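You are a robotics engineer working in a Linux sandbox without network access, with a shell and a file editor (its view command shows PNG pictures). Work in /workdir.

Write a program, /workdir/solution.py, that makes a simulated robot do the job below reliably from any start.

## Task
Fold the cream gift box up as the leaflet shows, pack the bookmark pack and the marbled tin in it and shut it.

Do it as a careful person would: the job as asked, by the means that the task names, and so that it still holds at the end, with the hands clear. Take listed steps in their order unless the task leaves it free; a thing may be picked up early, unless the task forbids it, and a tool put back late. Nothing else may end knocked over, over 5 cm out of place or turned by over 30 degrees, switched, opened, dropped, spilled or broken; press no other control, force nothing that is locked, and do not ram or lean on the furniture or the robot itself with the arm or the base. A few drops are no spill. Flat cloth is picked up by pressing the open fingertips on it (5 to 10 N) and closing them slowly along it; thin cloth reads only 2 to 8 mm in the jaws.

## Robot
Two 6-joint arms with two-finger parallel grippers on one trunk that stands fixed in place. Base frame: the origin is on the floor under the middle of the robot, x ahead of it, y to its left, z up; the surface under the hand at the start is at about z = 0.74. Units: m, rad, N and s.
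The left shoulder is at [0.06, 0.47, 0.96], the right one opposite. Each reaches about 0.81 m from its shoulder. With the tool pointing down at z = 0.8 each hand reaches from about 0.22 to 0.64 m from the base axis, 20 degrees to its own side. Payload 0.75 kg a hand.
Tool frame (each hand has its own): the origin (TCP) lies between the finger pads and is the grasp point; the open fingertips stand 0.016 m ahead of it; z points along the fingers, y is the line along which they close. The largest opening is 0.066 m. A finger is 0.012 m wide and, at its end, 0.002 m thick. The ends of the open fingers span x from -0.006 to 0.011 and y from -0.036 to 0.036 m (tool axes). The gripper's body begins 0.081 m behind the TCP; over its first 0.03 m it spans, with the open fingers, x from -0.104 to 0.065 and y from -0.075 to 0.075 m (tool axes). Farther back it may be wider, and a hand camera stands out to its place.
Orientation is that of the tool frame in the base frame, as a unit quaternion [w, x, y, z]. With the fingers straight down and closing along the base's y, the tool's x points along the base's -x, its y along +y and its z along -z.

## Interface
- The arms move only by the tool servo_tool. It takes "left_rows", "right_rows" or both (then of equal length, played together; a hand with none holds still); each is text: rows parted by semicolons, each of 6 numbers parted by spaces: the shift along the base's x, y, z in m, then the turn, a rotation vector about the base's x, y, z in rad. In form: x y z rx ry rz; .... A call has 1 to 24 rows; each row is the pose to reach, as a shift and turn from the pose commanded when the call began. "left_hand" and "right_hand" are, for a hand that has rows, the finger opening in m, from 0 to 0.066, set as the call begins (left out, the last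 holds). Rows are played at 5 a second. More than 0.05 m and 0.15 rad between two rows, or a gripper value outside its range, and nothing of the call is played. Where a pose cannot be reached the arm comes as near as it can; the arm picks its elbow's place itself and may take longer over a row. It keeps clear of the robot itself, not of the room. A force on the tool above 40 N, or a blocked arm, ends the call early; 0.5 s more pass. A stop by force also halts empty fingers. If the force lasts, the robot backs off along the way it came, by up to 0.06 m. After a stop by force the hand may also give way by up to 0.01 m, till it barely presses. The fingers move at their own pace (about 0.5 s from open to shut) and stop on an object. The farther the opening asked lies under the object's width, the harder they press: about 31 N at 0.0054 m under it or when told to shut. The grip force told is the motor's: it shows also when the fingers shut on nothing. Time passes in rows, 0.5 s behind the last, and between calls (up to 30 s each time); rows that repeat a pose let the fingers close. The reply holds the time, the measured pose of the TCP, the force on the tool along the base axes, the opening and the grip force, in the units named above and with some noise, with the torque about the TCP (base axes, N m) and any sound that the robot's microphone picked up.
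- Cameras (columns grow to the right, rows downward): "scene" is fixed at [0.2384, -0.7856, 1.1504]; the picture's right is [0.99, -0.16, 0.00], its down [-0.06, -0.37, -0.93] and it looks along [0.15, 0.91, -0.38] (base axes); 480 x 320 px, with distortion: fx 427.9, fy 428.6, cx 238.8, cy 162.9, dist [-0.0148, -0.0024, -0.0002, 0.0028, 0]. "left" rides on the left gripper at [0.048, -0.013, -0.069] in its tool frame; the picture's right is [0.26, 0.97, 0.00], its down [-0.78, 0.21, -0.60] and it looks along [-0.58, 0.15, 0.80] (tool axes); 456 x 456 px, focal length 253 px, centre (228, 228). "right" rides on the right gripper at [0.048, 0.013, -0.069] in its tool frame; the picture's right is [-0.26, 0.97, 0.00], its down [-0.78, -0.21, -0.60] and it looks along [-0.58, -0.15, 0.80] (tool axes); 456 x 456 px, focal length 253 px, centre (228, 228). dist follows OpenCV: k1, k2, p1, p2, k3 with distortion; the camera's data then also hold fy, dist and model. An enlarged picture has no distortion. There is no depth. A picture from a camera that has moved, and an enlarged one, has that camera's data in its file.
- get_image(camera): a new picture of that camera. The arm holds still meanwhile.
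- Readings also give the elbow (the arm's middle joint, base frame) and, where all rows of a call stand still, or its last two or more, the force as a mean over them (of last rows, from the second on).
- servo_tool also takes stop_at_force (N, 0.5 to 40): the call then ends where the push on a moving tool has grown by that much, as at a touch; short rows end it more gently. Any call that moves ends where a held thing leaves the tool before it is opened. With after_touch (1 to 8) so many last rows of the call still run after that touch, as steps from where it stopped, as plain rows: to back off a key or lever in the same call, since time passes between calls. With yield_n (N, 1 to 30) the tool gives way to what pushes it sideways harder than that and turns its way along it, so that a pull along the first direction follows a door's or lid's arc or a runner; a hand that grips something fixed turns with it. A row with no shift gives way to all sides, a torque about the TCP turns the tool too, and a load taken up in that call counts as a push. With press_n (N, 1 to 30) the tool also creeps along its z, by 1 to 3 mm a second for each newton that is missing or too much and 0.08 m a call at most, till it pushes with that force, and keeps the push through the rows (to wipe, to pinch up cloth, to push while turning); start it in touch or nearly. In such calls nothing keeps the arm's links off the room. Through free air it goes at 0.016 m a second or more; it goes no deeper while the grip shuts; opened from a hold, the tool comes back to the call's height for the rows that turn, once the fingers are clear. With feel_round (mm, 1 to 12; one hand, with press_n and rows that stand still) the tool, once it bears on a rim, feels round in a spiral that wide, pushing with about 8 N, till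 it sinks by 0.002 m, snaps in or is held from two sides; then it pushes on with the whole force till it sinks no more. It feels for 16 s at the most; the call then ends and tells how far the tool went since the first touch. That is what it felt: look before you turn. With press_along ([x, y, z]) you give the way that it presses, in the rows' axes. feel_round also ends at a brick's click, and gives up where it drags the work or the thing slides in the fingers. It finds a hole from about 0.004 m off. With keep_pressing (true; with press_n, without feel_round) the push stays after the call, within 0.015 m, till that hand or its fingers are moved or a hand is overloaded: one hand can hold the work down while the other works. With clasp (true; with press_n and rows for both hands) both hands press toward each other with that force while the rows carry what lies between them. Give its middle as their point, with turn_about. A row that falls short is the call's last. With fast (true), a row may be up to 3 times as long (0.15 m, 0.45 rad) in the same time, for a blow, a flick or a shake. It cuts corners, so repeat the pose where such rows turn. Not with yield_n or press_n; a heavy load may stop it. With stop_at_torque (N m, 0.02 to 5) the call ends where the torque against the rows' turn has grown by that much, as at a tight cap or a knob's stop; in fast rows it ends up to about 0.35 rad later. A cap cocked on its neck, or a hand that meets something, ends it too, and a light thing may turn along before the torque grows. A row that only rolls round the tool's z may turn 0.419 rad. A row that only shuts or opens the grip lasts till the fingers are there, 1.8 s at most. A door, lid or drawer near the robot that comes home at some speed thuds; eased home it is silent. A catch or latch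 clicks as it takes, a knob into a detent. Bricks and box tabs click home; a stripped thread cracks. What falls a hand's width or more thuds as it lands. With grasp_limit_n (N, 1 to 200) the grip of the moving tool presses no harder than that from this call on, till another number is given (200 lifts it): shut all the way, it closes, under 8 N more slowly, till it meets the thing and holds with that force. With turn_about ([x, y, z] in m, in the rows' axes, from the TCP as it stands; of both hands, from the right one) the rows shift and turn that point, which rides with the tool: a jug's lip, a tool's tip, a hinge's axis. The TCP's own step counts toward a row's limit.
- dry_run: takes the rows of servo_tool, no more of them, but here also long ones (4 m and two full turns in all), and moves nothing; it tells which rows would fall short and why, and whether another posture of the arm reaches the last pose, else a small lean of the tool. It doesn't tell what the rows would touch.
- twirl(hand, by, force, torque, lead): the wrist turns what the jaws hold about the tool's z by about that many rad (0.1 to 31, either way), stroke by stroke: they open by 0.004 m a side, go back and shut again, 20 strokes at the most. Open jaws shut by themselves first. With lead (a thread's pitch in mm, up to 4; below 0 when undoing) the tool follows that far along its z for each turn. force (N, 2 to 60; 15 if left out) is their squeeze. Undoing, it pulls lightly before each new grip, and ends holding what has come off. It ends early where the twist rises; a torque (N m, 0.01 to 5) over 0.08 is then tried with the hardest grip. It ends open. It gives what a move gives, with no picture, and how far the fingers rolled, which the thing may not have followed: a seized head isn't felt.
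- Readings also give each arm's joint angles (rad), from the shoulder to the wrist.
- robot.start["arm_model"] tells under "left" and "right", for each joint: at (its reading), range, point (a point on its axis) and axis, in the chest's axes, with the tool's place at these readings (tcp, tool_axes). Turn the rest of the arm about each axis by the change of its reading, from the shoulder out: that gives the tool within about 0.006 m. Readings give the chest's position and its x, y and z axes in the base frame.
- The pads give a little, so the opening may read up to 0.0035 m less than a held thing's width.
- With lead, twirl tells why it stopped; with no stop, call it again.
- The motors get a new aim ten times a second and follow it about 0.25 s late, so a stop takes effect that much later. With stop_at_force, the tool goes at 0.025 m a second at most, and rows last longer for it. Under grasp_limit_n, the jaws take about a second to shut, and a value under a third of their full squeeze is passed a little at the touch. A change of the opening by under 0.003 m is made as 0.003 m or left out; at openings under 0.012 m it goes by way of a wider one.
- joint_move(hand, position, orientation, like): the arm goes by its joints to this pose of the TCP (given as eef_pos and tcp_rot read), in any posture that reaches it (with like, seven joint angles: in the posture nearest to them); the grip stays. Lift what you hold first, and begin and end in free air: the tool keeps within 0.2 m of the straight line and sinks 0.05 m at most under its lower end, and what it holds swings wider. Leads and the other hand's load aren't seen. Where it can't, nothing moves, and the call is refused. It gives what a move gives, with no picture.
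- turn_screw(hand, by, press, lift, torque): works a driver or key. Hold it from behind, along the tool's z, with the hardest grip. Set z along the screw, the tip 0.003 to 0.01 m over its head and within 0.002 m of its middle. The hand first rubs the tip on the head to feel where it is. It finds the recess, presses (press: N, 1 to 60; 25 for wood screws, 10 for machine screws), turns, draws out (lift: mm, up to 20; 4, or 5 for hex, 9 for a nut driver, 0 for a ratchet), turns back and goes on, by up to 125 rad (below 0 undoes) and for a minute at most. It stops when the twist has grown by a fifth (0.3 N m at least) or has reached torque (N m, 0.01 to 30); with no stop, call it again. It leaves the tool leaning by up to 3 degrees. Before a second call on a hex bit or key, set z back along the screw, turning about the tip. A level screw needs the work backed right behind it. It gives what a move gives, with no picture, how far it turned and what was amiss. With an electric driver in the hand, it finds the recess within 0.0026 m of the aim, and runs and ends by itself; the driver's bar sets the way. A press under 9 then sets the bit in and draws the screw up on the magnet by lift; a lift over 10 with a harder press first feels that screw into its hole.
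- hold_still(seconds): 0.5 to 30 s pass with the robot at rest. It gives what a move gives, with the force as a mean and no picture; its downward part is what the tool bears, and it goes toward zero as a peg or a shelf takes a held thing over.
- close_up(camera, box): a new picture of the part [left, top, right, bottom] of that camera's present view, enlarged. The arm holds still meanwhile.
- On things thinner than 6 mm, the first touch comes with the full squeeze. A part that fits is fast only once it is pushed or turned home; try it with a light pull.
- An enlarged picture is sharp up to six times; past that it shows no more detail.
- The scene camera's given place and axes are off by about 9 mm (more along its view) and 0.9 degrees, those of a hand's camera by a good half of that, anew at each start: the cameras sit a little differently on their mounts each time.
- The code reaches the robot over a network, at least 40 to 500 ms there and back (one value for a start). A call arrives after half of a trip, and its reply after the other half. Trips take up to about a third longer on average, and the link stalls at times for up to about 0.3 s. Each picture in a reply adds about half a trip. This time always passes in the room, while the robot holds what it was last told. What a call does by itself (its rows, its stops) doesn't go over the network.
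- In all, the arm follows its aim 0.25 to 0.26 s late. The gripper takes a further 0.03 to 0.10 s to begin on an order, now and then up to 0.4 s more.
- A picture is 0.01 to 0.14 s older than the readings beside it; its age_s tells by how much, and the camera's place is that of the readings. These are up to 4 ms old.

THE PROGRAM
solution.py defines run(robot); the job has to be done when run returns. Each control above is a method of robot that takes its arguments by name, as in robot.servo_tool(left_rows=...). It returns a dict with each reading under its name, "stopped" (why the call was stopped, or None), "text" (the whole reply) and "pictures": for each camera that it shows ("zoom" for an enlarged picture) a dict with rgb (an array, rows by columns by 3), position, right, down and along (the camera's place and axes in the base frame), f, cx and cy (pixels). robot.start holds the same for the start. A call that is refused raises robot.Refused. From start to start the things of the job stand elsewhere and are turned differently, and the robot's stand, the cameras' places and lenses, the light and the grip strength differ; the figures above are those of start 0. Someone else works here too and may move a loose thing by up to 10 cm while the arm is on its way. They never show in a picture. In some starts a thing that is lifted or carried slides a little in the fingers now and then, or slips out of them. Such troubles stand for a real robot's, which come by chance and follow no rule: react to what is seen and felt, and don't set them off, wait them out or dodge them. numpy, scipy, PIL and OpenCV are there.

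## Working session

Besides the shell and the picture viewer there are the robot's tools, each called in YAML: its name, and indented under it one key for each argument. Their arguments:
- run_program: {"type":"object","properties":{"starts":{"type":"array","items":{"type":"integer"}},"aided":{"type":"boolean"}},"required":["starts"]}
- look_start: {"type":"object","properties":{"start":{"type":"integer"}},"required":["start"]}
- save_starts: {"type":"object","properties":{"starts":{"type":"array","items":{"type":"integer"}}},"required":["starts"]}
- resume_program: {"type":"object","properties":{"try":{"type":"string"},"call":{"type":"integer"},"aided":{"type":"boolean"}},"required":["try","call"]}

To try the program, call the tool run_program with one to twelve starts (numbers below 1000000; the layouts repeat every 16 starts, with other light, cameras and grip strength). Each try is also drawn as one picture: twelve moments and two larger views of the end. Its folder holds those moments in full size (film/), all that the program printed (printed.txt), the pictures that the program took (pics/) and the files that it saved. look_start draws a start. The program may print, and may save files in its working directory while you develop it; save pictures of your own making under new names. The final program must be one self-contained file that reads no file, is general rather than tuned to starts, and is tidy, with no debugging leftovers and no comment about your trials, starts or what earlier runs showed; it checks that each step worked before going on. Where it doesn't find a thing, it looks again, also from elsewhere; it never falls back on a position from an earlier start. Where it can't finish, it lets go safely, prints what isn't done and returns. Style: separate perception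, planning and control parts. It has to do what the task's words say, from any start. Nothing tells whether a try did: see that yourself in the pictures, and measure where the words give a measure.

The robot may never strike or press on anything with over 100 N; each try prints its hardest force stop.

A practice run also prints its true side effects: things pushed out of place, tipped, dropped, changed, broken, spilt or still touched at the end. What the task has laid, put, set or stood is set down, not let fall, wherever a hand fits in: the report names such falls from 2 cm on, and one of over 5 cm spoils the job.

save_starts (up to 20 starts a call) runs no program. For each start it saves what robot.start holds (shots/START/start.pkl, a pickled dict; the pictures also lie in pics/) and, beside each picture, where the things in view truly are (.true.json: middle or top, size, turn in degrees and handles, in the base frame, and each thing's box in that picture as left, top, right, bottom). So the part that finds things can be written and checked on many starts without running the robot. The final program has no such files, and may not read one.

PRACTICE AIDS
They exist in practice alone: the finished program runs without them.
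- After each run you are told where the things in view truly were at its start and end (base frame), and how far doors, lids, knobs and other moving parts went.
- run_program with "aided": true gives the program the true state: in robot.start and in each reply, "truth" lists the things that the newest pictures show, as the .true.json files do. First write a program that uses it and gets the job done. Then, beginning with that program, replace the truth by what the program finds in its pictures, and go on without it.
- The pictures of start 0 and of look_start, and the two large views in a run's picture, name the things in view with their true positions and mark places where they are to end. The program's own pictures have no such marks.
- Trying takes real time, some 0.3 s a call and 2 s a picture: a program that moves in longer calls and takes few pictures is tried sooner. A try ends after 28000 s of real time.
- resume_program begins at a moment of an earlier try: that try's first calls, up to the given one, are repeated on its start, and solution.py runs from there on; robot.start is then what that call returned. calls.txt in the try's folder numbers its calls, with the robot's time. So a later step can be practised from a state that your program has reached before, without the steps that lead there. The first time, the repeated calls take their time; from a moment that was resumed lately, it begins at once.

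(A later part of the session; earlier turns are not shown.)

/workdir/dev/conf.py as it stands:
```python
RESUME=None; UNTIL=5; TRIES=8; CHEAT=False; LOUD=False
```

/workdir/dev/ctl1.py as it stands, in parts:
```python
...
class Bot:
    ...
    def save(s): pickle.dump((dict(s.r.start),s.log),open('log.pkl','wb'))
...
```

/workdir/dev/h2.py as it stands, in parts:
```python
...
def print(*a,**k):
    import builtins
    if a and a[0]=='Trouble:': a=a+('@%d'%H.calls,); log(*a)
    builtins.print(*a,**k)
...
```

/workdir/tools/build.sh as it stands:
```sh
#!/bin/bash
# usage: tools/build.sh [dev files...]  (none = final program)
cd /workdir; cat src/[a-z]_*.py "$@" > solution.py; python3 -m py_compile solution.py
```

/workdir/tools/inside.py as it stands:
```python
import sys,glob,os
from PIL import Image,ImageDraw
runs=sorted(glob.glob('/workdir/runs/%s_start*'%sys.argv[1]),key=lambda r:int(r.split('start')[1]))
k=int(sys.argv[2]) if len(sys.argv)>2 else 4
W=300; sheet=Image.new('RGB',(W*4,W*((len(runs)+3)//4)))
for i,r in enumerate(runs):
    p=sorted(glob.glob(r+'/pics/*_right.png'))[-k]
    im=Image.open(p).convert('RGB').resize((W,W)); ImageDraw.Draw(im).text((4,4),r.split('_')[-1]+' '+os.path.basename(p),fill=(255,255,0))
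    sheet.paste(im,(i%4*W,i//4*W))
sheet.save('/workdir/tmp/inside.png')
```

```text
truly, at the end (base frame, m): cream gift box middle [0.384, -0.003, 0.741], turned -2.0 degrees; bookmark pack middle [0.35, -0.001, 0.752], turned 177.0 degrees; cream gift box inside top [0.384, -0.002, 0.743], turned -2.0 degrees; cream gift box wall top middle [0.382, -0.067, 0.789], turned to 85.1 degrees (shut 90.0, open 0.0); cream gift box front wall middle [0.382, -0.07, 0.765], turned to 89.4 degrees (shut 90.0, open 0.0); cream gift box left front ear middle [0.32, -0.065, 0.765], turned to 89.6 degrees (shut 90.0, open 0.0); cream gift box left back ear middle [0.321, 0.062, 0.765], turned to 89.8 degrees (shut 90.0, open 0.0); cream gift box inner wall middle [0.382, -0.063, 0.766], turned to 94.0 degrees (shut 90.0, open 0.0); cream gift box back wall middle [0.386, 0.064, 0.765], turned to 87.6 degrees (shut 90.0, open 0.0); cream gift box lid flap middle [0.382, -0.058, 0.763], turned to 84.1 degrees (shut 90.0, open 0.0); cream gift box right back ear middle [0.451, 0.058, 0.765], turned to 89.8 degrees (shut 90.0, open 0.0); cream gift box lid middle [0.384, 0.004, 0.785], turned to 95.5 degrees (shut 90.0, open 0.0); cream gift box left lid wing middle [0.297, 0.005, 0.768], turned to 89.6 degrees (shut 90.0, open 0.0); cream gift box left side middle [0.293, 0.0, 0.765], turned to 89.7 degrees (shut 90.0, open 0.0); cream gift box right side middle [0.476, -0.006, 0.765], turned to 89.7 degrees (shut 90.0, open 0.0); cream gift box right lid wing middle [0.47, -0.001, 0.768], turned to 93.6 degrees (shut 90.0, open 0.0)
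truly, parts that move: cream gift box left front ear turns from 90 (shut) to 0 (open) degrees: -0 at the start, -19.8 to 153.3 on the way, 89.6 at the end; cream gift box left side turns from 90 (shut) to 0 (open) degrees: 0 at the start, -0.1 to 143.1 on the way, 89.7 at the end; cream gift box front wall turns from 90 (shut) to 0 (open) degrees: -0 at the start, -0.4 to 91.6 on the way, 89.4 at the end; cream gift box left back ear turns from 90 (shut) to 0 (open) degrees: 0 at the start, -19.8 to 163.8 on the way, 89.8 at the end; cream gift box wall top turns from 90 (shut) to 0 (open) degrees: -0 at the start, -0.1 to 98.3 on the way, 85.1 at the end; cream gift box inner wall turns from 90 (shut) to 0 (open) degrees: 0 at the start, -1.2 to 108.5 on the way, 94 at the end; cream gift box back wall turns from 90 (shut) to 0 (open) degrees: -0 at the start, -8.7 to 90.6 on the way, 87.6 at the end; cream gift box left lid wing turns from 90 (shut) to 0 (open) degrees: 0 at the start, 0 to 162.2 on the way, 89.6 at the end
Trouble: stopped in row 2 (left hand): the force on the tool passed its limit at 40 N (the readings are from after the stop); the commanded pose is now the measured one
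The box is folded, packed and shut.

start 147: the program ran to its end; ended at 901 s after 531 calls; force stops 0; side effects: none; picture: runs/098_start147/film.png
truly, at the start (base frame, m): cream gift box middle [0.452, 0.147, 0.741], turned -165.0 degrees; bookmark pack middle [0.258, -0.233, 0.749], turned -144.0 degrees; cream gift box inside top [0.453, 0.146, 0.743], turned -165.0 degrees; marbled tin middle [0.582, -0.269, 0.75], turned -146.0 degrees; cream gift box right back ear middle [0.365, 0.03, 0.741], turned to 0.0 degrees (shut 90.0, open 0.0); cream gift box right side middle [0.341, 0.117, 0.741], turned to 0.0 degrees (shut 90.0, open 0.0); cream gift box right lid wing middle [0.399, -0.052, 0.741], turned to 0.0 degrees (shut 90.0, open 0.0); cream gift box back wall middle [0.476, 0.06, 0.741], turned to -0.0 degrees (shut 90.0, open 0.0); cream gift box right front ear middle [0.317, 0.206, 0.741], turned to -0.0 degrees (shut 90.0, open 0.0); cream gift box lid middle [0.499, -0.022, 0.741], turned to -0.0 degrees (shut 90.0, open 0.0); cream gift box front wall middle [0.428, 0.234, 0.741], turned to -0.0 degrees (shut 90.0, open 0.0); cream gift box wall top middle [0.421, 0.26, 0.741], turned to -0.0 degrees (shut 90.0, open 0.0); cream gift box lid flap middle [0.52, -0.1, 0.741], turned to 0.0 degrees (shut 90.0, open 0.0); cream gift box inner wall middle [0.414, 0.286, 0.741], turned to 0.0 degrees (shut 90.0, open 0.0); cream gift box left back ear middle [0.587, 0.091, 0.741], turned to 0.0 degrees (shut 90.0, open 0.0); cream gift box left side middle [0.563, 0.178, 0.741], turned to 0.0 degrees (shut 90.0, open 0.0)
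truly, at the end (base frame, m): cream gift box middle [0.387, -0.025, 0.741], turned -3.0 degrees; bookmark pack middle [0.353, -0.022, 0.752], turned -3.0 degrees; cream gift box inside top [0.387, -0.024, 0.743], turned -3.0 degrees; marbled tin middle [0.417, -0.023, 0.753], turned -101.0 degrees; cream gift box wall top middle [0.384, -0.089, 0.789], turned to 83.7 degrees (shut 90.0, open 0.0); cream gift box front wall middle [0.383, -0.092, 0.765], turned to 89.4 degrees (shut 90.0, open 0.0); cream gift box inner wall middle [0.384, -0.085, 0.766], turned to 95.4 degrees (shut 90.0, open 0.0); cream gift box lid flap middle [0.384, -0.08, 0.767], turned to 86.1 degrees (shut 90.0, open 0.0); cream gift box right front ear middle [0.446, -0.092, 0.765], turned to 89.6 degrees (shut 90.0, open 0.0); cream gift box left back ear middle [0.325, 0.041, 0.765], turned to 89.5 degrees (shut 90.0, open 0.0); cream gift box back wall middle [0.39, 0.042, 0.765], turned to 87.4 degrees (shut 90.0, open 0.0); cream gift box lid middle [0.387, -0.018, 0.787], turned to 93.6 degrees (shut 90.0, open 0.0); cream gift box left side middle [0.295, -0.021, 0.765], turned to 89.3 degrees (shut 90.0, open 0.0); cream gift box left lid wing middle [0.3, -0.016, 0.77], turned to 89.7 degrees (shut 90.0, open 0.0); cream gift box right back ear middle [0.455, 0.035, 0.765], turned to 89.4 degrees (shut 90.0, open 0.0); cream gift box right lid wing middle [0.473, -0.025, 0.77], turned to 93.7 degrees (shut 90.0, open 0.0)
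truly, parts that move: cream gift box right back ear turns from 90 (shut) to 0 (open) degrees: 0 at the start, -32.3 to 157.5 on the way, 89.4 at the end; cream gift box right side turns from 90 (shut) to 0 (open) degrees: 0 at the start, 0 to 147.5 on the way, 89.5 at the end; cream gift box right lid wing turns from 90 (shut) to 0 (open) degrees: 0 at the start, 0 to 160.9 on the way, 93.7 at the end; cream gift box back wall turns from 90 (shut) to 0 (open) degrees: -0 at the start, -9.8 to 90.6 on the way, 87.4 at the end; cream gift box right front ear turns from 90 (shut) to 0 (open) degrees: -0 at the start, -32.4 to 147.8 on the way, 89.6 at the end; cream gift box lid turns from 90 (shut) to 0 (open) degrees: -0 at the start, -0.2 to 93.6 on the way, 93.6 at the end; cream gift box front wall turns from 90 (shut) to 0 (open) degrees: -0 at the start, -0.2 to 90.7 on the way, 89.4 at the end; cream gift box wall top turns from 90 (shut) to 0 (open) degrees: -0 at the start, -0.1 to 98.4 on the way, 83.7 at the end
The box is folded, packed and shut.

start 148: the program ran to its end; ended at 920 s after 514 calls; force stops 0; side effects: none; picture: runs/098_start148/film.png
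truly, at the start (base frame, m): cream gift box middle [0.434, 0.026, 0.741], turned -26.0 degrees; bookmark pack middle [0.569, -0.234, 0.749], turned 89.0 degrees; cream gift box inside top [0.435, 0.028, 0.743], turned -26.0 degrees; marbled tin middle [0.411, -0.24, 0.75], turned -14.0 degrees; cream gift box left side middle [0.331, 0.077, 0.741], turned to 0.0 degrees (shut 90.0, open 0.0); cream gift box left back ear middle [0.37, 0.157, 0.741], turned to 0.0 degrees (shut 90.0, open 0.0); cream gift box left front ear middle [0.29, -0.006, 0.741], turned to -0.0 degrees (shut 90.0, open 0.0); cream gift box back wall middle [0.474, 0.107, 0.741], turned to -0.0 degrees (shut 90.0, open 0.0); cream gift box left lid wing middle [0.418, 0.232, 0.741], turned to 0.0 degrees (shut 90.0, open 0.0); cream gift box front wall middle [0.395, -0.055, 0.741], turned to -0.0 degrees (shut 90.0, open 0.0); cream gift box inner wall middle [0.371, -0.103, 0.741], turned to 0.0 degrees (shut 90.0, open 0.0); cream gift box wall top middle [0.383, -0.079, 0.741], turned to -0.0 degrees (shut 90.0, open 0.0); cream gift box lid middle [0.511, 0.184, 0.741], turned to -0.0 degrees (shut 90.0, open 0.0); cream gift box right front ear middle [0.497, -0.107, 0.741], turned to -0.0 degrees (shut 90.0, open 0.0); cream gift box right side middle [0.538, -0.024, 0.741], turned to 0.0 degrees (shut 90.0, open 0.0); cream gift box right back ear middle [0.577, 0.056, 0.741], turned to 0.0 degrees (shut 90.0, open 0.0)
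truly, at the end (base frame, m): cream gift box middle [0.372, -0.017, 0.741], turned -4.0 degrees; bookmark pack middle [0.337, -0.015, 0.752], turned 176.0 degrees; cream gift box inside top [0.372, -0.015, 0.743], turned -4.0 degrees; marbled tin middle [0.405, -0.017, 0.753], turned 15.0 degrees; cream gift box wall top middle [0.368, -0.08, 0.789], turned to 85.1 degrees (shut 90.0, open 0.0); cream gift box front wall middle [0.368, -0.083, 0.765], turned to 89.4 degrees (shut 90.0, open 0.0); cream gift box inner wall middle [0.368, -0.076, 0.766], turned to 94.0 degrees (shut 90.0, open 0.0); cream gift box lid flap middle [0.368, -0.072, 0.77], turned to 87.1 degrees (shut 90.0, open 0.0); cream gift box right front ear middle [0.43, -0.084, 0.765], turned to 89.6 degrees (shut 90.0, open 0.0); cream gift box left back ear middle [0.311, 0.051, 0.765], turned to 89.4 degrees (shut 90.0, open 0.0); cream gift box back wall middle [0.376, 0.051, 0.765], turned to 87.3 degrees (shut 90.0, open 0.0); cream gift box lid middle [0.372, -0.01, 0.789], turned to 92.5 degrees (shut 90.0, open 0.0); cream gift box right back ear middle [0.441, 0.042, 0.765], turned to 89.4 degrees (shut 90.0, open 0.0); cream gift box left lid wing middle [0.285, -0.007, 0.771], turned to 89.4 degrees (shut 90.0, open 0.0); cream gift box left side middle [0.28, -0.011, 0.765], turned to 89.1 degrees (shut 90.0, open 0.0); cream gift box right lid wing middle [0.458, -0.018, 0.771], turned to 94.3 degrees (shut 90.0, open 0.0)
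truly, parts that move: cream gift box left side turns from 90 (shut) to 0 (open) degrees: 0 at the start, 0 to 145.9 on the way, 89.1 at the end; cream gift box left back ear turns from 90 (shut) to 0 (open) degrees: 0 at the start, -27.2 to 160.9 on the way, 89.4 at the end; cream gift box left front ear turns from 90 (shut) to 0 (open) degrees: -0 at the start, -27.2 to 153.8 on the way, 89.6 at the end; cream gift box back wall turns from 90 (shut) to 0 (open) degrees: -0 at the start, -6.4 to 90.5 on the way, 87.3 at the end; cream gift box left lid wing turns from 90 (shut) to 0 (open) degrees: 0 at the start, 0 to 161.5 on the way, 89.4 at the end; cream gift box front wall turns from 90 (shut) to 0 (open) degrees: -0 at the start, -1.1 to 90.6 on the way, 89.4 at the end; cream gift box inner wall turns from 90 (shut) to 0 (open) degrees: 0 at the start, -1.3 to 108.3 on the way, 94 at the end; cream gift box wall top turns from 90 (shut) to 0 (open) degrees: -0 at the start, -0.2 to 98.4 on the way, 85.1 at the end
The box is folded, packed and shut.

start 149: the program ran to its end; ended at 965 s after 560 calls; force stops 0; side effects: none; picture: runs/098_start149/film.png
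truly, at the start (base frame, m): cream gift box middle [0.522, 0.221, 0.741], turned -16.0 degrees; bookmark pack middle [0.48, -0.01, 0.749], turned -91.0 degrees; cream gift box inside top [0.523, 0.223, 0.743], turned -16.0 degrees; marbled tin middle [0.35, 0.049, 0.75], turned -18.0 degrees; cream gift box left back ear middle [0.436, 0.339, 0.741], turned to 0.0 degrees (shut 90.0, open 0.0); cream gift box left side middle [0.411, 0.252, 0.741], turned to 0.0 degrees (shut 90.0, open 0.0); cream gift box inner wall middle [0.484, 0.083, 0.741], turned to -0.0 degrees (shut 90.0, open 0.0); cream gift box left lid wing middle [0.469, 0.421, 0.741], turned to 0.0 degrees (shut 90.0, open 0.0); cream gift box left front ear middle [0.387, 0.163, 0.741], turned to -0.0 degrees (shut 90.0, open 0.0); cream gift box wall top middle [0.491, 0.109, 0.741], turned to -0.0 degrees (shut 90.0, open 0.0); cream gift box back wall middle [0.547, 0.308, 0.741], turned to -0.0 degrees (shut 90.0, open 0.0); cream gift box front wall middle [0.498, 0.134, 0.741], turned to -0.0 degrees (shut 90.0, open 0.0); cream gift box lid middle [0.569, 0.39, 0.741], turned to -0.0 degrees (shut 90.0, open 0.0); cream gift box right front ear middle [0.608, 0.102, 0.741], turned to -0.0 degrees (shut 90.0, open 0.0); cream gift box lid flap middle [0.591, 0.468, 0.741], turned to 0.0 degrees (shut 90.0, open 0.0); cream gift box right back ear middle [0.657, 0.277, 0.741], turned to 0.0 degrees (shut 90.0, open 0.0)
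truly, at the end (base frame, m): cream gift box middle [0.383, -0.023, 0.741], turned -8.0 degrees; bookmark pack middle [0.351, -0.015, 0.752], turned -8.0 degrees; cream gift box inside top [0.383, -0.022, 0.743], turned -8.0 degrees; cream gift box wall top middle [0.374, -0.086, 0.789], turned to 85.8 degrees (shut 90.0, open 0.0); cream gift box front wall middle [0.374, -0.09, 0.765], turned to 89.4 degrees (shut 90.0, open 0.0); cream gift box lid flap middle [0.376, -0.078, 0.771], turned to 87.5 degrees (shut 90.0, open 0.0); cream gift box inner wall middle [0.375, -0.082, 0.766], turned to 93.3 degrees (shut 90.0, open 0.0); cream gift box left back ear middle [0.327, 0.048, 0.765], turned to 89.4 degrees (shut 90.0, open 0.0); cream gift box back wall middle [0.392, 0.044, 0.765], turned to 87.2 degrees (shut 90.0, open 0.0); cream gift box lid middle [0.384, -0.016, 0.789], turned to 92.0 degrees (shut 90.0, open 0.0); cream gift box left lid wing middle [0.298, -0.008, 0.772], turned to 90.8 degrees (shut 90.0, open 0.0); cream gift box left side middle [0.292, -0.011, 0.765], turned to 89.1 degrees (shut 90.0, open 0.0); cream gift box right back ear middle [0.456, 0.031, 0.765], turned to 89.4 degrees (shut 90.0, open 0.0); cream gift box right lid wing middle [0.468, -0.031, 0.772], turned to 94.7 degrees (shut 90.0, open 0.0); cream gift box right side middle [0.474, -0.036, 0.765], turned to 89.2 degrees (shut 90.0, open 0.0)
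truly, parts that move: cream gift box left back ear turns from 90 (shut) to 0 (open) degrees: 0 at the start, -22.4 to 163.2 on the way, 89.4 at the end; cream gift box left side turns from 90 (shut) to 0 (open) degrees: 0 at the start, 0 to 144.1 on the way, 89.1 at the end; cream gift box inner wall turns from 90 (shut) to 0 (open) degrees: -0 at the start, -1.4 to 110.3 on the way, 93.3 at the end; cream gift box left lid wing turns from 90 (shut) to 0 (open) degrees: 0 at the start, 0 to 160.3 on the way, 90.8 at the end; cream gift box left front ear turns from 90 (shut) to 0 (open) degrees: -0 at the start, -22.4 to 152.5 on the way, 89.6 at the end; cream gift box wall top turns from 90 (shut) to 0 (open) degrees: -0 at the start, -0.1 to 98.3 on the way, 85.8 at the end; cream gift box back wall turns from 90 (shut) to 0 (open) degrees: -0 at the start, -8.2 to 90.5 on the way, 87.2 at the end; cream gift box front wall turns from 90 (shut) to 0 (open) degrees: -0 at the start, -0.2 to 90.6 on the way, 89.4 at the end
Trouble: the box does not show
Trouble: stopped in row 1 (right hand): the held thing left the tool; the commanded pose is now the measured one
Trouble: the box does not show
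The box is folded, packed and shut.

start 150: the program ran to its end; ended at 874 s after 533 calls; force stops 0; side effects: none; picture: runs/098_start150/film.png
truly, at the start (base frame, m): cream gift box middle [0.478, 0.05, 0.741], turned -28.0 degrees; bookmark pack middle [0.583, -0.241, 0.749], turned 134.0 degrees; cream gift box inside top [0.479, 0.051, 0.743], turned -28.0 degrees; marbled tin middle [0.423, -0.223, 0.75], turned -40.0 degrees; cream gift box left side middle [0.376, 0.104, 0.741], turned to 0.0 degrees (shut 90.0, open 0.0); cream gift box left front ear middle [0.333, 0.022, 0.742], turned to 0.0 degrees (shut 90.0, open 0.0); cream gift box left back ear middle [0.419, 0.183, 0.741], turned to 0.0 degrees (shut 90.0, open 0.0); cream gift box front wall middle [0.435, -0.03, 0.742], turned to 0.0 degrees (shut 90.0, open 0.0); cream gift box wall top middle [0.423, -0.054, 0.742], turned to -0.0 degrees (shut 90.0, open 0.0); cream gift box inner wall middle [0.41, -0.077, 0.742], turned to -0.0 degrees (shut 90.0, open 0.0); cream gift box back wall middle [0.52, 0.129, 0.741], turned to 0.0 degrees (shut 90.0, open 0.0); cream gift box left lid wing middle [0.47, 0.256, 0.741], turned to 0.0 degrees (shut 90.0, open 0.0); cream gift box right side middle [0.58, -0.005, 0.741], turned to -0.0 degrees (shut 90.0, open 0.0); cream gift box right front ear middle [0.536, -0.086, 0.741], turned to -0.0 degrees (shut 90.0, open 0.0); cream gift box lid middle [0.56, 0.204, 0.741], turned to 0.0 degrees (shut 90.0, open 0.0); cream gift box right back ear middle [0.622, 0.075, 0.741], turned to 0.0 degrees (shut 90.0, open 0.0)
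truly, at the end (base frame, m): cream gift box middle [0.378, -0.007, 0.741], turned -2.0 degrees; bookmark pack middle [0.346, 0.002, 0.752], turned 178.0 degrees; cream gift box inside top [0.378, -0.005, 0.743], turned -2.0 degrees; cream gift box wall top middle [0.375, -0.07, 0.789], turned to 82.8 degrees (shut 90.0, open 0.0); cream gift box front wall middle [0.375, -0.073, 0.765], turned to 89.4 degrees (shut 90.0, open 0.0); cream gift box inner wall middle [0.375, -0.066, 0.766], turned to 96.3 degrees (shut 90.0, open 0.0); cream gift box left back ear middle [0.315, 0.059, 0.765], turned to 89.5 degrees (shut 90.0, open 0.0); cream gift box lid flap middle [0.376, -0.062, 0.769], turned to 86.9 degrees (shut 90.0, open 0.0); cream gift box back wall middle [0.38, 0.061, 0.765], turned to 87.3 degrees (shut 90.0, open 0.0); cream gift box right back ear middle [0.445, 0.054, 0.765], turned to 89.5 degrees (shut 90.0, open 0.0); cream gift box lid middle [0.378, 0.001, 0.788], turned to 92.7 degrees (shut 90.0, open 0.0); cream gift box left lid wing middle [0.291, 0.001, 0.771], turned to 89.4 degrees (shut 90.0, open 0.0); cream gift box left side middle [0.286, -0.003, 0.765], turned to 89.2 degrees (shut 90.0, open 0.0); cream gift box right lid wing middle [0.463, -0.006, 0.771], turned to 95.4 degrees (shut 90.0, open 0.0); cream gift box right side middle [0.469, -0.01, 0.765], turned to 89.2 degrees (shut 90.0, open 0.0)
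truly, parts that move: cream gift box left side turns from 90 (shut) to 0 (open) degrees: 0 at the start, 0 to 143.7 on the way, 89.2 at the end; cream gift box left front ear turns from 90 (shut) to 0 (open) degrees: 0 at the start, -21.5 to 150.7 on the way, 89.6 at the end; cream gift box left back ear turns from 90 (shut) to 0 (open) degrees: 0 at the start, -21.4 to 162.6 on the way, 89.5 at the end; cream gift box front wall turns from 90 (shut) to 0 (open) degrees: 0 at the start, -0.2 to 91.6 on the way, 89.4 at the end; cream gift box wall top turns from 90 (shut) to 0 (open) degrees: -0 at the start, -0.2 to 98.3 on the way, 82.8 at the end; cream gift box inner wall turns from 90 (shut) to 0 (open) degrees: -0 at the start, -1.4 to 107.7 on the way, 96.3 at the end; cream gift box back wall turns from 90 (shut) to 0 (open) degrees: 0 at the start, -9.5 to 90.6 on the way, 87.3 at the end; cream gift box left lid wing turns from 90 (shut) to 0 (open) degrees: 0 at the start, 0 to 162.4 on the way, 89.4 at the end
The box is folded, packed and shut.

start 151: the program ran to its end; ended at 860 s after 542 calls; force stops 0; side effects: none; picture: runs/098_start151/film.png
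truly, at the start (base frame, m): cream gift box middle [0.532, 0.281, 0.741], turned -23.0 degrees; bookmark pack middle [0.537, -0.024, 0.749], turned -117.0 degrees; cream gift box inside top [0.533, 0.283, 0.743], turned -23.0 degrees; marbled tin middle [0.352, 0.087, 0.75], turned -172.0 degrees; cream gift box inner wall middle [0.475, 0.149, 0.741], turned to -0.0 degrees (shut 90.0, open 0.0); cream gift box left side middle [0.426, 0.327, 0.741], turned to 0.0 degrees (shut 90.0, open 0.0); cream gift box wall top middle [0.486, 0.174, 0.741], turned to -0.0 degrees (shut 90.0, open 0.0); cream gift box left back ear middle [0.462, 0.409, 0.741], turned to 0.0 degrees (shut 90.0, open 0.0); cream gift box left front ear middle [0.39, 0.242, 0.741], turned to -0.0 degrees (shut 90.0, open 0.0); cream gift box front wall middle [0.496, 0.198, 0.741], turned to -0.0 degrees (shut 90.0, open 0.0); cream gift box left lid wing middle [0.507, 0.486, 0.741], turned to 0.0 degrees (shut 90.0, open 0.0); cream gift box right front ear middle [0.601, 0.151, 0.741], turned to -0.0 degrees (shut 90.0, open 0.0); cream gift box back wall middle [0.568, 0.364, 0.741], turned to -0.0 degrees (shut 90.0, open 0.0); cream gift box lid middle [0.601, 0.442, 0.741], turned to -0.0 degrees (shut 90.0, open 0.0)
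truly, at the end (base frame, m): cream gift box middle [0.391, -0.013, 0.741], turned -3.0 degrees; cream gift box inside top [0.391, -0.011, 0.743], turned -3.0 degrees; marbled tin middle [0.424, -0.011, 0.753], turned -134.0 degrees; cream gift box wall top middle [0.388, -0.076, 0.789], turned to 85.9 degrees (shut 90.0, open 0.0); cream gift box front wall middle [0.388, -0.079, 0.765], turned to 89.4 degrees (shut 90.0, open 0.0); cream gift box lid flap middle [0.389, -0.068, 0.771], turned to 87.5 degrees (shut 90.0, open 0.0); cream gift box inner wall middle [0.388, -0.072, 0.766], turned to 93.2 degrees (shut 90.0, open 0.0); cream gift box left back ear middle [0.329, 0.054, 0.765], turned to 89.4 degrees (shut 90.0, open 0.0); cream gift box back wall middle [0.394, 0.055, 0.765], turned to 87.3 degrees (shut 90.0, open 0.0); cream gift box right back ear middle [0.46, 0.048, 0.765], turned to 89.4 degrees (shut 90.0, open 0.0); cream gift box lid middle [0.392, -0.005, 0.789], turned to 91.9 degrees (shut 90.0, open 0.0); cream gift box left lid wing middle [0.304, -0.004, 0.772], turned to 89.4 degrees (shut 90.0, open 0.0); cream gift box left side middle [0.299, -0.008, 0.765], turned to 89.1 degrees (shut 90.0, open 0.0); cream gift box right lid wing middle [0.477, -0.013, 0.772], turned to 93.9 degrees (shut 90.0, open 0.0); cream gift box right side middle [0.483, -0.017, 0.765], turned to 89.1 degrees (shut 90.0, open 0.0)
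truly, parts that move: cream gift box inner wall turns from 90 (shut) to 0 (open) degrees: -0 at the start, -1.2 to 109 on the way, 93.2 at the end; cream gift box left side turns from 90 (shut) to 0 (open) degrees: 0 at the start, 0 to 139.4 on the way, 89.1 at the end; cream gift box wall top turns from 90 (shut) to 0 (open) degrees: -0 at the start, -0.2 to 98 on the way, 85.9 at the end; cream gift box left back ear turns from 90 (shut) to 0 (open) degrees: 0 at the start, -10.3 to 163.7 on the way, 89.4 at the end; cream gift box left front ear turns from 90 (shut) to 0 (open) degrees: -0 at the start, -10.4 to 152.7 on the way, 89.6 at the end; cream gift box front wall turns from 90 (shut) to 0 (open) degrees: -0 at the start, -0.2 to 92.4 on the way, 89.4 at the end; cream gift box left lid wing turns from 90 (shut) to 0 (open) degrees: 0 at the start, 0 to 159.8 on the way, 89.4 at the end; cream gift box right front ear turns from 90 (shut) to 0 (open) degrees: -0 at the start, -16.1 to 149.3 on the way, 89.6 at the end
The box is folded, packed and shut.

start 152: the program ran to its end; ended at 776 s after 497 calls; force stops 0; side effects: none; picture: runs/098_start152/film.png
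truly, at the start (base frame, m): cream gift box middle [0.39, -0.01, 0.741], turned -25.0 degrees; bookmark pack middle [0.311, -0.255, 0.749], turned 165.0 degrees; cream gift box inside top [0.391, -0.008, 0.743], turned -25.0 degrees; marbled tin middle [0.498, -0.228, 0.75], turned -101.0 degrees; cream gift box inner wall middle [0.329, -0.14, 0.741], turned to 0.0 degrees (shut 90.0, open 0.0); cream gift box wall top middle [0.34, -0.116, 0.741], turned to -0.0 degrees (shut 90.0, open 0.0); cream gift box left side middle [0.286, 0.039, 0.741], turned to 0.0 degrees (shut 90.0, open 0.0); cream gift box right front ear middle [0.455, -0.142, 0.741], turned to -0.0 degrees (shut 90.0, open 0.0); cream gift box left back ear middle [0.324, 0.12, 0.741], turned to 0.0 degrees (shut 90.0, open 0.0); cream gift box front wall middle [0.352, -0.092, 0.741], turned to -0.0 degrees (shut 90.0, open 0.0); cream gift box left front ear middle [0.247, -0.045, 0.741], turned to -0.0 degrees (shut 90.0, open 0.0); cream gift box back wall middle [0.428, 0.072, 0.741], turned to -0.0 degrees (shut 90.0, open 0.0); cream gift box left lid wing middle [0.371, 0.196, 0.741], turned to 0.0 degrees (shut 90.0, open 0.0); cream gift box lid middle [0.464, 0.149, 0.741], turned to -0.0 degrees (shut 90.0, open 0.0); cream gift box right side middle [0.494, -0.058, 0.741], turned to 0.0 degrees (shut 90.0, open 0.0); cream gift box right back ear middle [0.532, 0.023, 0.741], turned to 0.0 degrees (shut 90.0, open 0.0)
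truly, at the end (base frame, m): cream gift box middle [0.381, -0.014, 0.741], turned -5.0 degrees; bookmark pack middle [0.351, -0.008, 0.752], turned 175.0 degrees; cream gift box inside top [0.382, -0.012, 0.743], turned -5.0 degrees; marbled tin middle [0.416, -0.013, 0.753], turned -77.0 degrees; cream gift box wall top middle [0.376, -0.077, 0.789], turned to 83.9 degrees (shut 90.0, open 0.0); cream gift box front wall middle [0.376, -0.08, 0.765], turned to 89.4 degrees (shut 90.0, open 0.0); cream gift box inner wall middle [0.377, -0.073, 0.766], turned to 95.1 degrees (shut 90.0, open 0.0); cream gift box lid flap middle [0.377, -0.069, 0.77], turned to 87.1 degrees (shut 90.0, open 0.0); cream gift box left back ear middle [0.322, 0.055, 0.765], turned to 89.5 degrees (shut 90.0, open 0.0); cream gift box back wall middle [0.387, 0.054, 0.765], turned to 87.3 degrees (shut 90.0, open 0.0); cream gift box right back ear middle [0.452, 0.044, 0.765], turned to 89.5 degrees (shut 90.0, open 0.0); cream gift box lid middle [0.382, -0.007, 0.789], turned to 92.5 degrees (shut 90.0, open 0.0); cream gift box left lid wing middle [0.295, -0.002, 0.771], turned to 88.9 degrees (shut 90.0, open 0.0); cream gift box left side middle [0.29, -0.006, 0.765], turned to 89.1 degrees (shut 90.0, open 0.0); cream gift box right lid wing middle [0.466, -0.017, 0.771], turned to 98.7 degrees (shut 90.0, open 0.0); cream gift box right side middle [0.473, -0.021, 0.765], turned to 89.1 degrees (shut 90.0, open 0.0)
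truly, parts that move: cream gift box inner wall turns from 90 (shut) to 0 (open) degrees: 0 at the start, -1.4 to 109.5 on the way, 95.1 at the end; cream gift box wall top turns from 90 (shut) to 0 (open) degrees: -0 at the start, -0.2 to 98.3 on the way, 83.9 at the end; cream gift box left side turns from 90 (shut) to 0 (open) degrees: 0 at the start, 0 to 145.8 on the way, 89.1 at the end; cream gift box right front ear turns from 90 (shut) to 0 (open) degrees: -0 at the start, -18.5 to 148.4 on the way, 89.6 at the end; cream gift box left back ear turns from 90 (shut) to 0 (open) degrees: 0 at the start, -27 to 162.8 on the way, 89.5 at the end; cream gift box front wall turns from 90 (shut) to 0 (open) degrees: -0 at the start, -1.2 to 90.7 on the way, 89.4 at the end; cream gift box left front ear turns from 90 (shut) to 0 (open) degrees: -0 at the start, -27 to 153.9 on the way, 89.6 at the end; cream gift box back wall turns from 90 (shut) to 0 (open) degrees: -0 at the start, -5.5 to 90.5 on the way, 87.3 at the end
The box is folded, packed and shut.
```

```bash
cd /workdir; python3 tools/inside.py 098 4; python3 - <<'E'
from PIL import Image, ImageDraw
import glob
W=Image.new('RGB',(1280,640))
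for k,n in enumerate(range(141,153)):
    fs=sorted(glob.glob('/workdir/runs/098_start%d/film/*'%n))
    im=Image.open(fs[-1] if len(fs)<=12 else fs[11]).convert('RGB').resize((320,213)); ImageDraw.Draw(im).text((4,4),str(n),fill='yellow')
    W.paste(im,(320*(k%4),213*(k//4)))
print([f.split('/')[-1] for f in fs])
W.save('/workdir/tmp/ends.png')
E
```

```text
['00_0s.png', '01_31s.png', '02_57s.png', '03_100s.png', '04_146s.png', '05_187s.png', '06_260s.png', '07_323s.png', '08_451s.png', '09_619s.png', '10_687s.png', '11_776s.png']
```

View /workdir/tmp/inside.png

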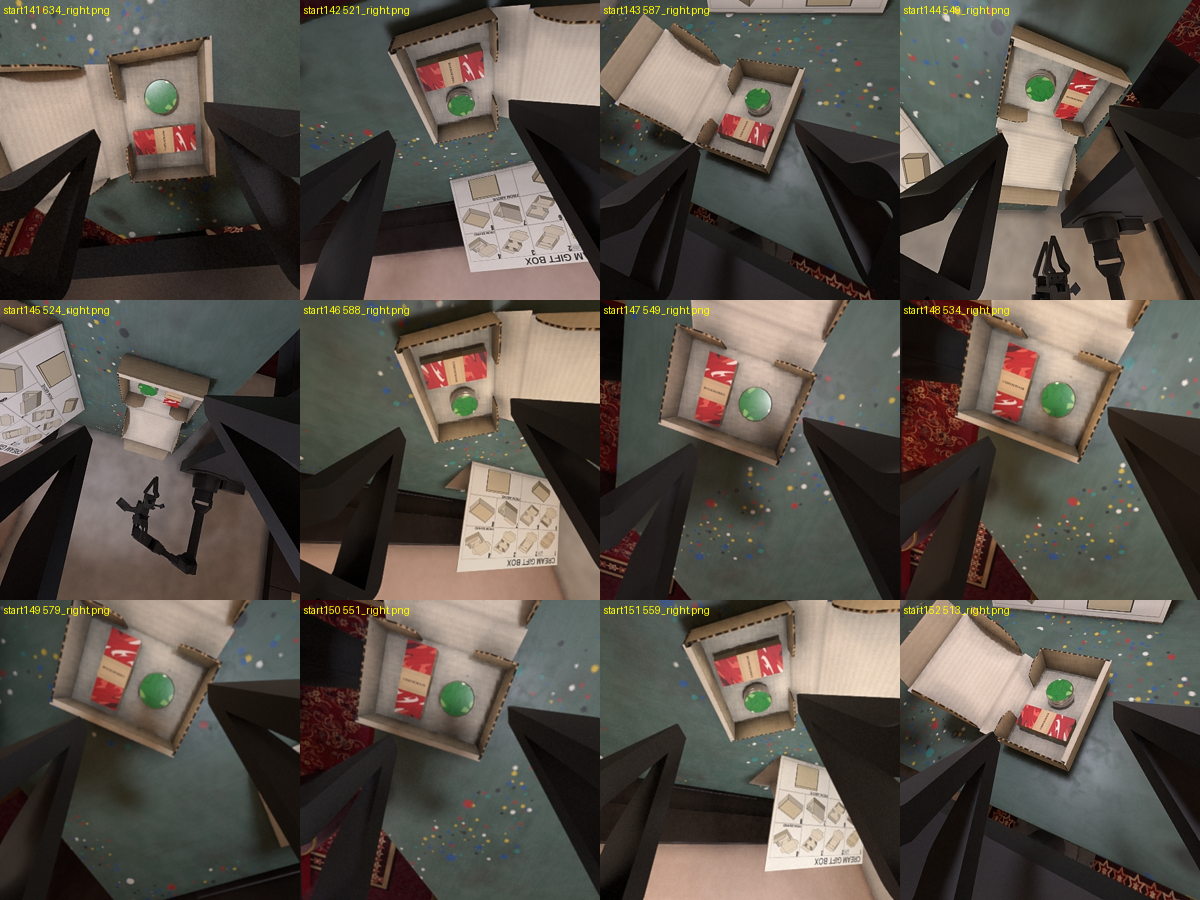

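View /workdir/tmp/ends.png

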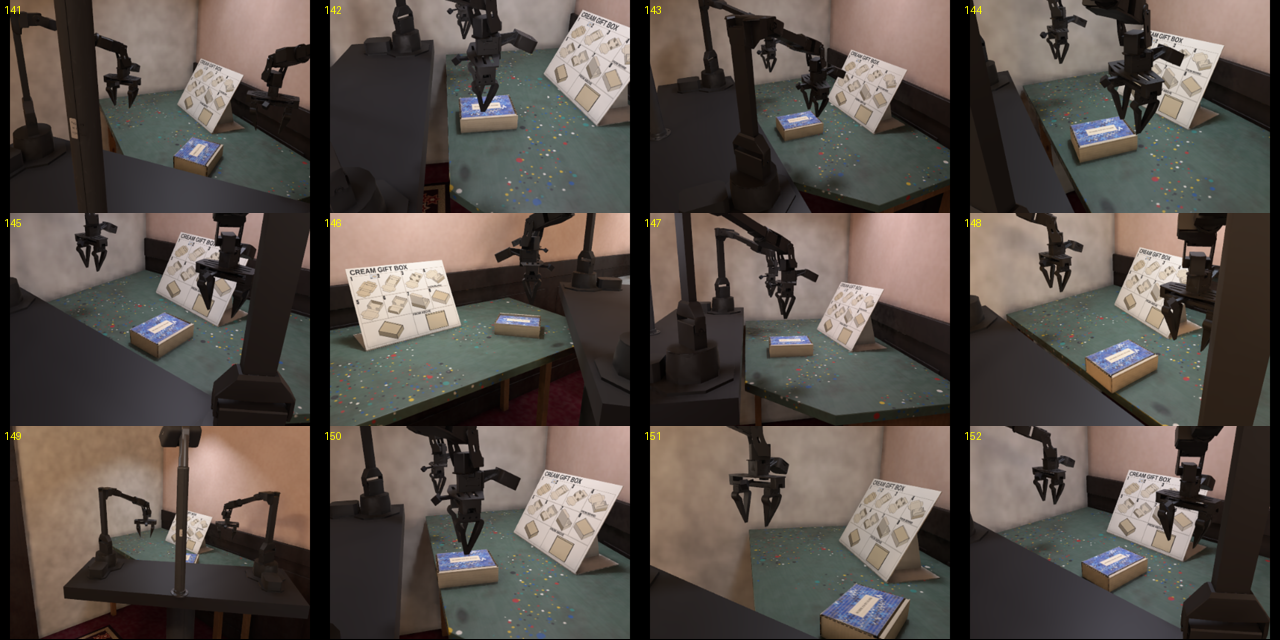

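```bash
cd /workdir && echo "RESUME=None; UNTIL=13; TRIES=8; CHEAT=False; LOUD=False" > dev/conf.py && tools/build.sh dev/h1.py
```

```text
(no output)
```

run_program:
  starts: [143,149,141,153,154,155,156,157,158,159]
  aided: true

```text
start 143: the program ran to its end; ended at 895 s after 566 calls; force stops 1, the hardest at 40 N; side effects: none; picture: runs/099_start143/film.png
truly, at the start (base frame, m): cream gift box middle [0.318, -0.036, 0.741], turned -26.0 degrees; bookmark pack middle [0.537, -0.243, 0.749], turned -124.0 degrees; cream gift box inside top [0.319, -0.034, 0.743], turned -26.0 degrees; marbled tin middle [0.398, -0.278, 0.75], turned -24.0 degrees; cream gift box back wall middle [0.357, 0.046, 0.741], turned to -0.0 degrees (shut 90.0, open 0.0); cream gift box lid middle [0.394, 0.122, 0.741], turned to -0.0 degrees (shut 90.0, open 0.0); cream gift box left back ear middle [0.254, 0.095, 0.741], turned to 0.0 degrees (shut 90.0, open 0.0); cream gift box right back ear middle [0.461, -0.005, 0.741], turned to 0.0 degrees (shut 90.0, open 0.0); cream gift box left lid wing middle [0.301, 0.17, 0.741], turned to 0.0 degrees (shut 90.0, open 0.0); cream gift box left side middle [0.214, 0.014, 0.741], turned to 0.0 degrees (shut 90.0, open 0.0); cream gift box right lid wing middle [0.49, 0.08, 0.741], turned to 0.0 degrees (shut 90.0, open 0.0); cream gift box right side middle [0.422, -0.085, 0.741], turned to 0.0 degrees (shut 90.0, open 0.0); cream gift box lid flap middle [0.429, 0.195, 0.741], turned to 0.0 degrees (shut 90.0, open 0.0); cream gift box front wall middle [0.279, -0.117, 0.741], turned to -0.0 degrees (shut 90.0, open 0.0); cream gift box wall top middle [0.267, -0.141, 0.741], turned to -0.0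 degrees (shut 90.0, open 0.0); cream gift box right front ear middle [0.382, -0.169, 0.741], turned to -0.0 degrees (shut 90.0, open 0.0)
truly, at the end (base frame, m): cream gift box middle [0.401, -0.023, 0.741], turned -1.0 degrees; bookmark pack middle [0.367, -0.019, 0.752], turned 179.0 degrees; cream gift box inside top [0.401, -0.021, 0.743], turned -1.0 degrees; marbled tin middle [0.432, -0.019, 0.753], turned 9.0 degrees; cream gift box wall top middle [0.4, -0.086, 0.789], turned to 87.4 degrees (shut 90.0, open 0.0); cream gift box front wall middle [0.4, -0.09, 0.765], turned to 89.4 degrees (shut 90.0, open 0.0); cream gift box inner wall middle [0.4, -0.083, 0.766], turned to 91.7 degrees (shut 90.0, open 0.0); cream gift box lid flap middle [0.4, -0.078, 0.77], turned to 87.0 degrees (shut 90.0, open 0.0); cream gift box right front ear middle [0.462, -0.088, 0.765], turned to 89.6 degrees (shut 90.0, open 0.0); cream gift box left back ear middle [0.337, 0.042, 0.765], turned to 89.4 degrees (shut 90.0, open 0.0); cream gift box back wall middle [0.402, 0.045, 0.765], turned to 87.3 degrees (shut 90.0, open 0.0); cream gift box lid middle [0.401, -0.016, 0.789], turned to 92.6 degrees (shut 90.0, open 0.0); cream gift box left lid wing middle [0.314, -0.017, 0.771], turned to 88.7 degrees (shut 90.0, open 0.0); cream gift box left side middle [0.309, -0.021, 0.765], turned to 89.2 degrees (shut 90.0, open 0.0); cream gift box right back ear middle [0.468, 0.039, 0.765], turned to 89.4 degrees (shut 90.0, open 0.0); cream gift box right lid wing middle [0.487, -0.02, 0.771], turned to 93.3 degrees (shut 90.0, open 0.0)
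truly, parts that move: cream gift box back wall turns from 90 (shut) to 0 (open) degrees: -0 at the start, -5.4 to 90.6 on the way, 87.3 at the end; cream gift box lid turns from 90 (shut) to 0 (open) degrees: -0 at the start, -0.2 to 92.6 on the way, 92.6 at the end; cream gift box left back ear turns from 90 (shut) to 0 (open) degrees: 0 at the start, -17 to 162.1 on the way, 89.4 at the end; cream gift box right back ear turns from 90 (shut) to 0 (open) degrees: 0 at the start, -14.5 to 158 on the way, 89.4 at the end; cream gift box left lid wing turns from 90 (shut) to 0 (open) degrees: 0 at the start, 0 to 162.9 on the way, 88.7 at the end; cream gift box left side turns from 90 (shut) to 0 (open) degrees: 0 at the start, 0 to 142.2 on the way, 89.2 at the end; cream gift box right lid wing turns from 90 (shut) to 0 (open) degrees: 0 at the start, 0 to 160.7 on the way, 93.3 at the end; cream gift box right side turns from 90 (shut) to 0 (open) degrees: 0 at the start, 0 to 141.2 on the way, 89.2 at the end
0 things @0-47 t71 [318.7 -32.8 -25.6] 
1 room @47-47 t71 [318.7 -32.8 -25.6] 
2 ready @47-84 t138 [394.3 125.   -1.2] 
3 up @84-198 t293 [361.2 145.8  -0.3] ns=82 nfe=-5 nbe=-5 fs=82 ffe=-2 fbe=-2
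4 wall @198-210 t310 [357.9 152.1  -0.6] ri=7 ns=82 nfe=-5 nbe=-5 fs=82 ffe=-2 fbe=-2
5 in @210-241 t370 [357.3 155.7  -0.8] ri=7 ns=83 nbe=90 fs=82 ffe=-2 fbe=88
6 in @241-282 t442 [385.4   8.8  -0.4] ri=7 ns=84 nfe=84 nbe=90 fs=82 ffe=82 fbe=87
7 wall @282-331 t535 [385.8   9.9  -0.2] fr=90 ri=80 in=99 ns=89 nfe=90 nbe=86 fs=89 ffe=90 fbe=87
STOP 388 row 6 (left hand):  40 N (the readings are from after the stop); 
Trouble: stopped in row 6 (left hand): the force on the tool passed its limit at 40 N (the readings are from after the stop); the commanded pose is now the measured one @394
8 up @331-446 t707 [399.2 -21.2  -0.7] fr=90 ri=80 in=99 fl=49 ns=89 nbe=86 nw=97 fs=89 fbe=87 fw=95
9 wall @446-462 t735 [400.9 -22.5  -0.4] fr=90 ri=80 in=99 ba=35 fl=48 ns=89 nbe=89 nw=89 fs=89 ffe=90 fbe=88
Trouble: the bookmark pack is not in the hand @473
Trouble: stopped in row 3 (right hand): the held thing left the tool; the commanded pose is now the measured one @488
10 pack @462-513 t816 [401.2 -20.1  -0.6] fr=90 ri=80 in=99 ba=35 fl=48 ns=89 nbe=89 nw=89 ffe=90 fbe=88 fw=95
11 tin @513-533 t841 [400.7 -20.7  -0.5] fr=90 ri=80 in=99 ba=35 fl=48 ns=89 nw=89 fs=89 ffe=90 fbe=88 fw=95
12 box @533-564 t888 [399.9 -19.1  -1.3] fr=89 ri=87 in=92 ba=87 li=93 fl=87 ns=89 nbe=89 nw=89 fs=89 ffe=90 fw=93

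start 149: the program ran to its end; ended at 1455 s after 703 calls; force stops 1, the hardest at 40 N; side effects: none; picture: runs/099_start149/film.png
truly, at the start (base frame, m): cream gift box middle [0.522, 0.221, 0.741], turned -16.0 degrees; bookmark pack middle [0.48, -0.01, 0.749], turned -91.0 degrees; cream gift box inside top [0.523, 0.223, 0.743], turned -16.0 degrees; marbled tin middle [0.35, 0.049, 0.75], turned -18.0 degrees; cream gift box left back ear middle [0.436, 0.339, 0.741], turned to 0.0 degrees (shut 90.0, open 0.0); cream gift box left side middle [0.411, 0.252, 0.741], turned to 0.0 degrees (shut 90.0, open 0.0); cream gift box inner wall middle [0.484, 0.083, 0.741], turned to -0.0 degrees (shut 90.0, open 0.0); cream gift box left lid wing middle [0.469, 0.421, 0.741], turned to 0.0 degrees (shut 90.0, open 0.0); cream gift box left front ear middle [0.387, 0.163, 0.741], turned to -0.0 degrees (shut 90.0, open 0.0); cream gift box wall top middle [0.491, 0.109, 0.741], turned to -0.0 degrees (shut 90.0, open 0.0); cream gift box back wall middle [0.547, 0.308, 0.741], turned to -0.0 degrees (shut 90.0, open 0.0); cream gift box front wall middle [0.498, 0.134, 0.741], turned to -0.0 degrees (shut 90.0, open 0.0); cream gift box lid middle [0.569, 0.39, 0.741], turned to -0.0 degrees (shut 90.0, open 0.0); cream gift box right front ear middle [0.608, 0.102, 0.741], turned to -0.0 degrees (shut 90.0, open 0.0); cream gift box lid flap middle [0.591, 0.468, 0.741], turned to 0.0 degrees (shut 90.0, open 0.0); cream gift box right back ear middle [0.657, 0.277, 0.741], turned to 0.0 degrees (shut 90.0, open 0.0)
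truly, at the end (base frame, m): cream gift box middle [0.356, -0.016, 0.742], turned -16.0 degrees; bookmark pack middle [0.405, -0.29, 0.749], turned -91.0 degrees; marbled tin middle [0.297, -0.241, 0.75], turned -24.0 degrees; cream gift box lid flap middle [0.425, 0.228, 0.763], turned to 0.8 degrees (shut 90.0, open 0.0); cream gift box wall top middle [0.33, -0.108, 0.782], turned to 35.5 degrees (shut 90.0, open 0.0); cream gift box inner wall middle [0.336, -0.088, 0.793], turned to 72.2 degrees (shut 90.0, open 0.0); cream gift box lid middle [0.403, 0.152, 0.751], turned to 8.5 degrees (shut 90.0, open 0.0); cream gift box front wall middle [0.334, -0.094, 0.76], turned to 51.9 degrees (shut 90.0, open 0.0); cream gift box back wall middle [0.38, 0.071, 0.742], turned to -0.1 degrees (shut 90.0, open 0.0); cream gift box right lid wing middle [0.505, 0.126, 0.751], turned to 1.0 degrees (shut 90.0, open 0.0); cream gift box right side middle [0.446, -0.042, 0.765], turned to 84.0 degrees (shut 90.0, open 0.0); cream gift box right back ear middle [0.439, 0.028, 0.768], turned to 85.0 degrees (shut 90.0, open 0.0)
truly, parts that move: cream gift box left back ear turns from 90 (shut) to 0 (open) degrees: 0 at the start, -14.9 to 160.3 on the way, 82.9 at the end; cream gift box left side turns from 90 (shut) to 0 (open) degrees: 0 at the start, 0 to 141.6 on the way, 83.6 at the end; cream gift box inner wall turns from 90 (shut) to 0 (open) degrees: -0 at the start, -1.4 to 123.4 on the way, 72.2 at the end; cream gift box left lid wing turns from 90 (shut) to 0 (open) degrees: 0 at the start, 0 to 0.7 on the way, 0.7 at the end; cream gift box left front ear turns from 90 (shut) to 0 (open) degrees: -0 at the start, -14.9 to 149.9 on the way, 83.2 at the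 end; cream gift box wall top turns from 90 (shut) to 0 (open) degrees: -0 at the start, -0.1 to 63.2 on the way, 35.5 at the end; cream gift box back wall turns from 90 (shut) to 0 (open) degrees: -0 at the start, -4.2 to 6 on the way, -0.1 at the end; cream gift box front wall turns from 90 (shut) to 0 (open) degrees: -0 at the start, -0.1 to 91.1 on the way, 51.9 at the end
0 things @0-47 t74 [526.1 217.  -15.9] 
1 room @47-68 t115 [526.1 217.  -15.9] 
2 ready @68-105 t181 [405.  154.6  -1.3] 
3 up @105-201 t329 [406.1 159.7  -1.6] ns=82 fs=84 ffe=-4 fbe=-4
4 wall @201-213 t348 [404.6 162.7  -1.7] ri=8 ns=82 fs=84 ffe=-4 fbe=-4
5 in @213-253 t428 [381.6  15.2  -4.9] ri=8 ns=83 nbe=90 fs=82 ffe=-4 fbe=88
6 in @253-286 t493 [379.5  14.   -4.2] ri=8 ns=78 nbe=90 fs=84 ffe=81 fbe=88
Trouble: the tabs have not clicked home @328
Trouble: the tabs have not clicked home @384
Trouble: the tabs have not clicked home @435
Trouble: the tabs have not clicked home @491
Trouble: the tabs have not clicked home @547
STOP 586 row 2 (right hand):  40 N (the readings are from after the stop); 
Trouble: stopped in row 2 (right hand): the force on the tool passed its limit at 40 N (the readings are from after the stop); the commanded pose is now the measured one @586
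Trouble: the tabs have not clicked home @637
Trouble: the tabs have not clicked home @693
FAILED 7 lock the front wall @ 703  fr=52 ri=36 in=72 li=8 nbe=83 fs=84 ffe=83 fbe=85

start 141: the program ran to its end; ended at 1223 s after 636 calls; force stops 0; side effects: none; picture: runs/099_start141/film.png
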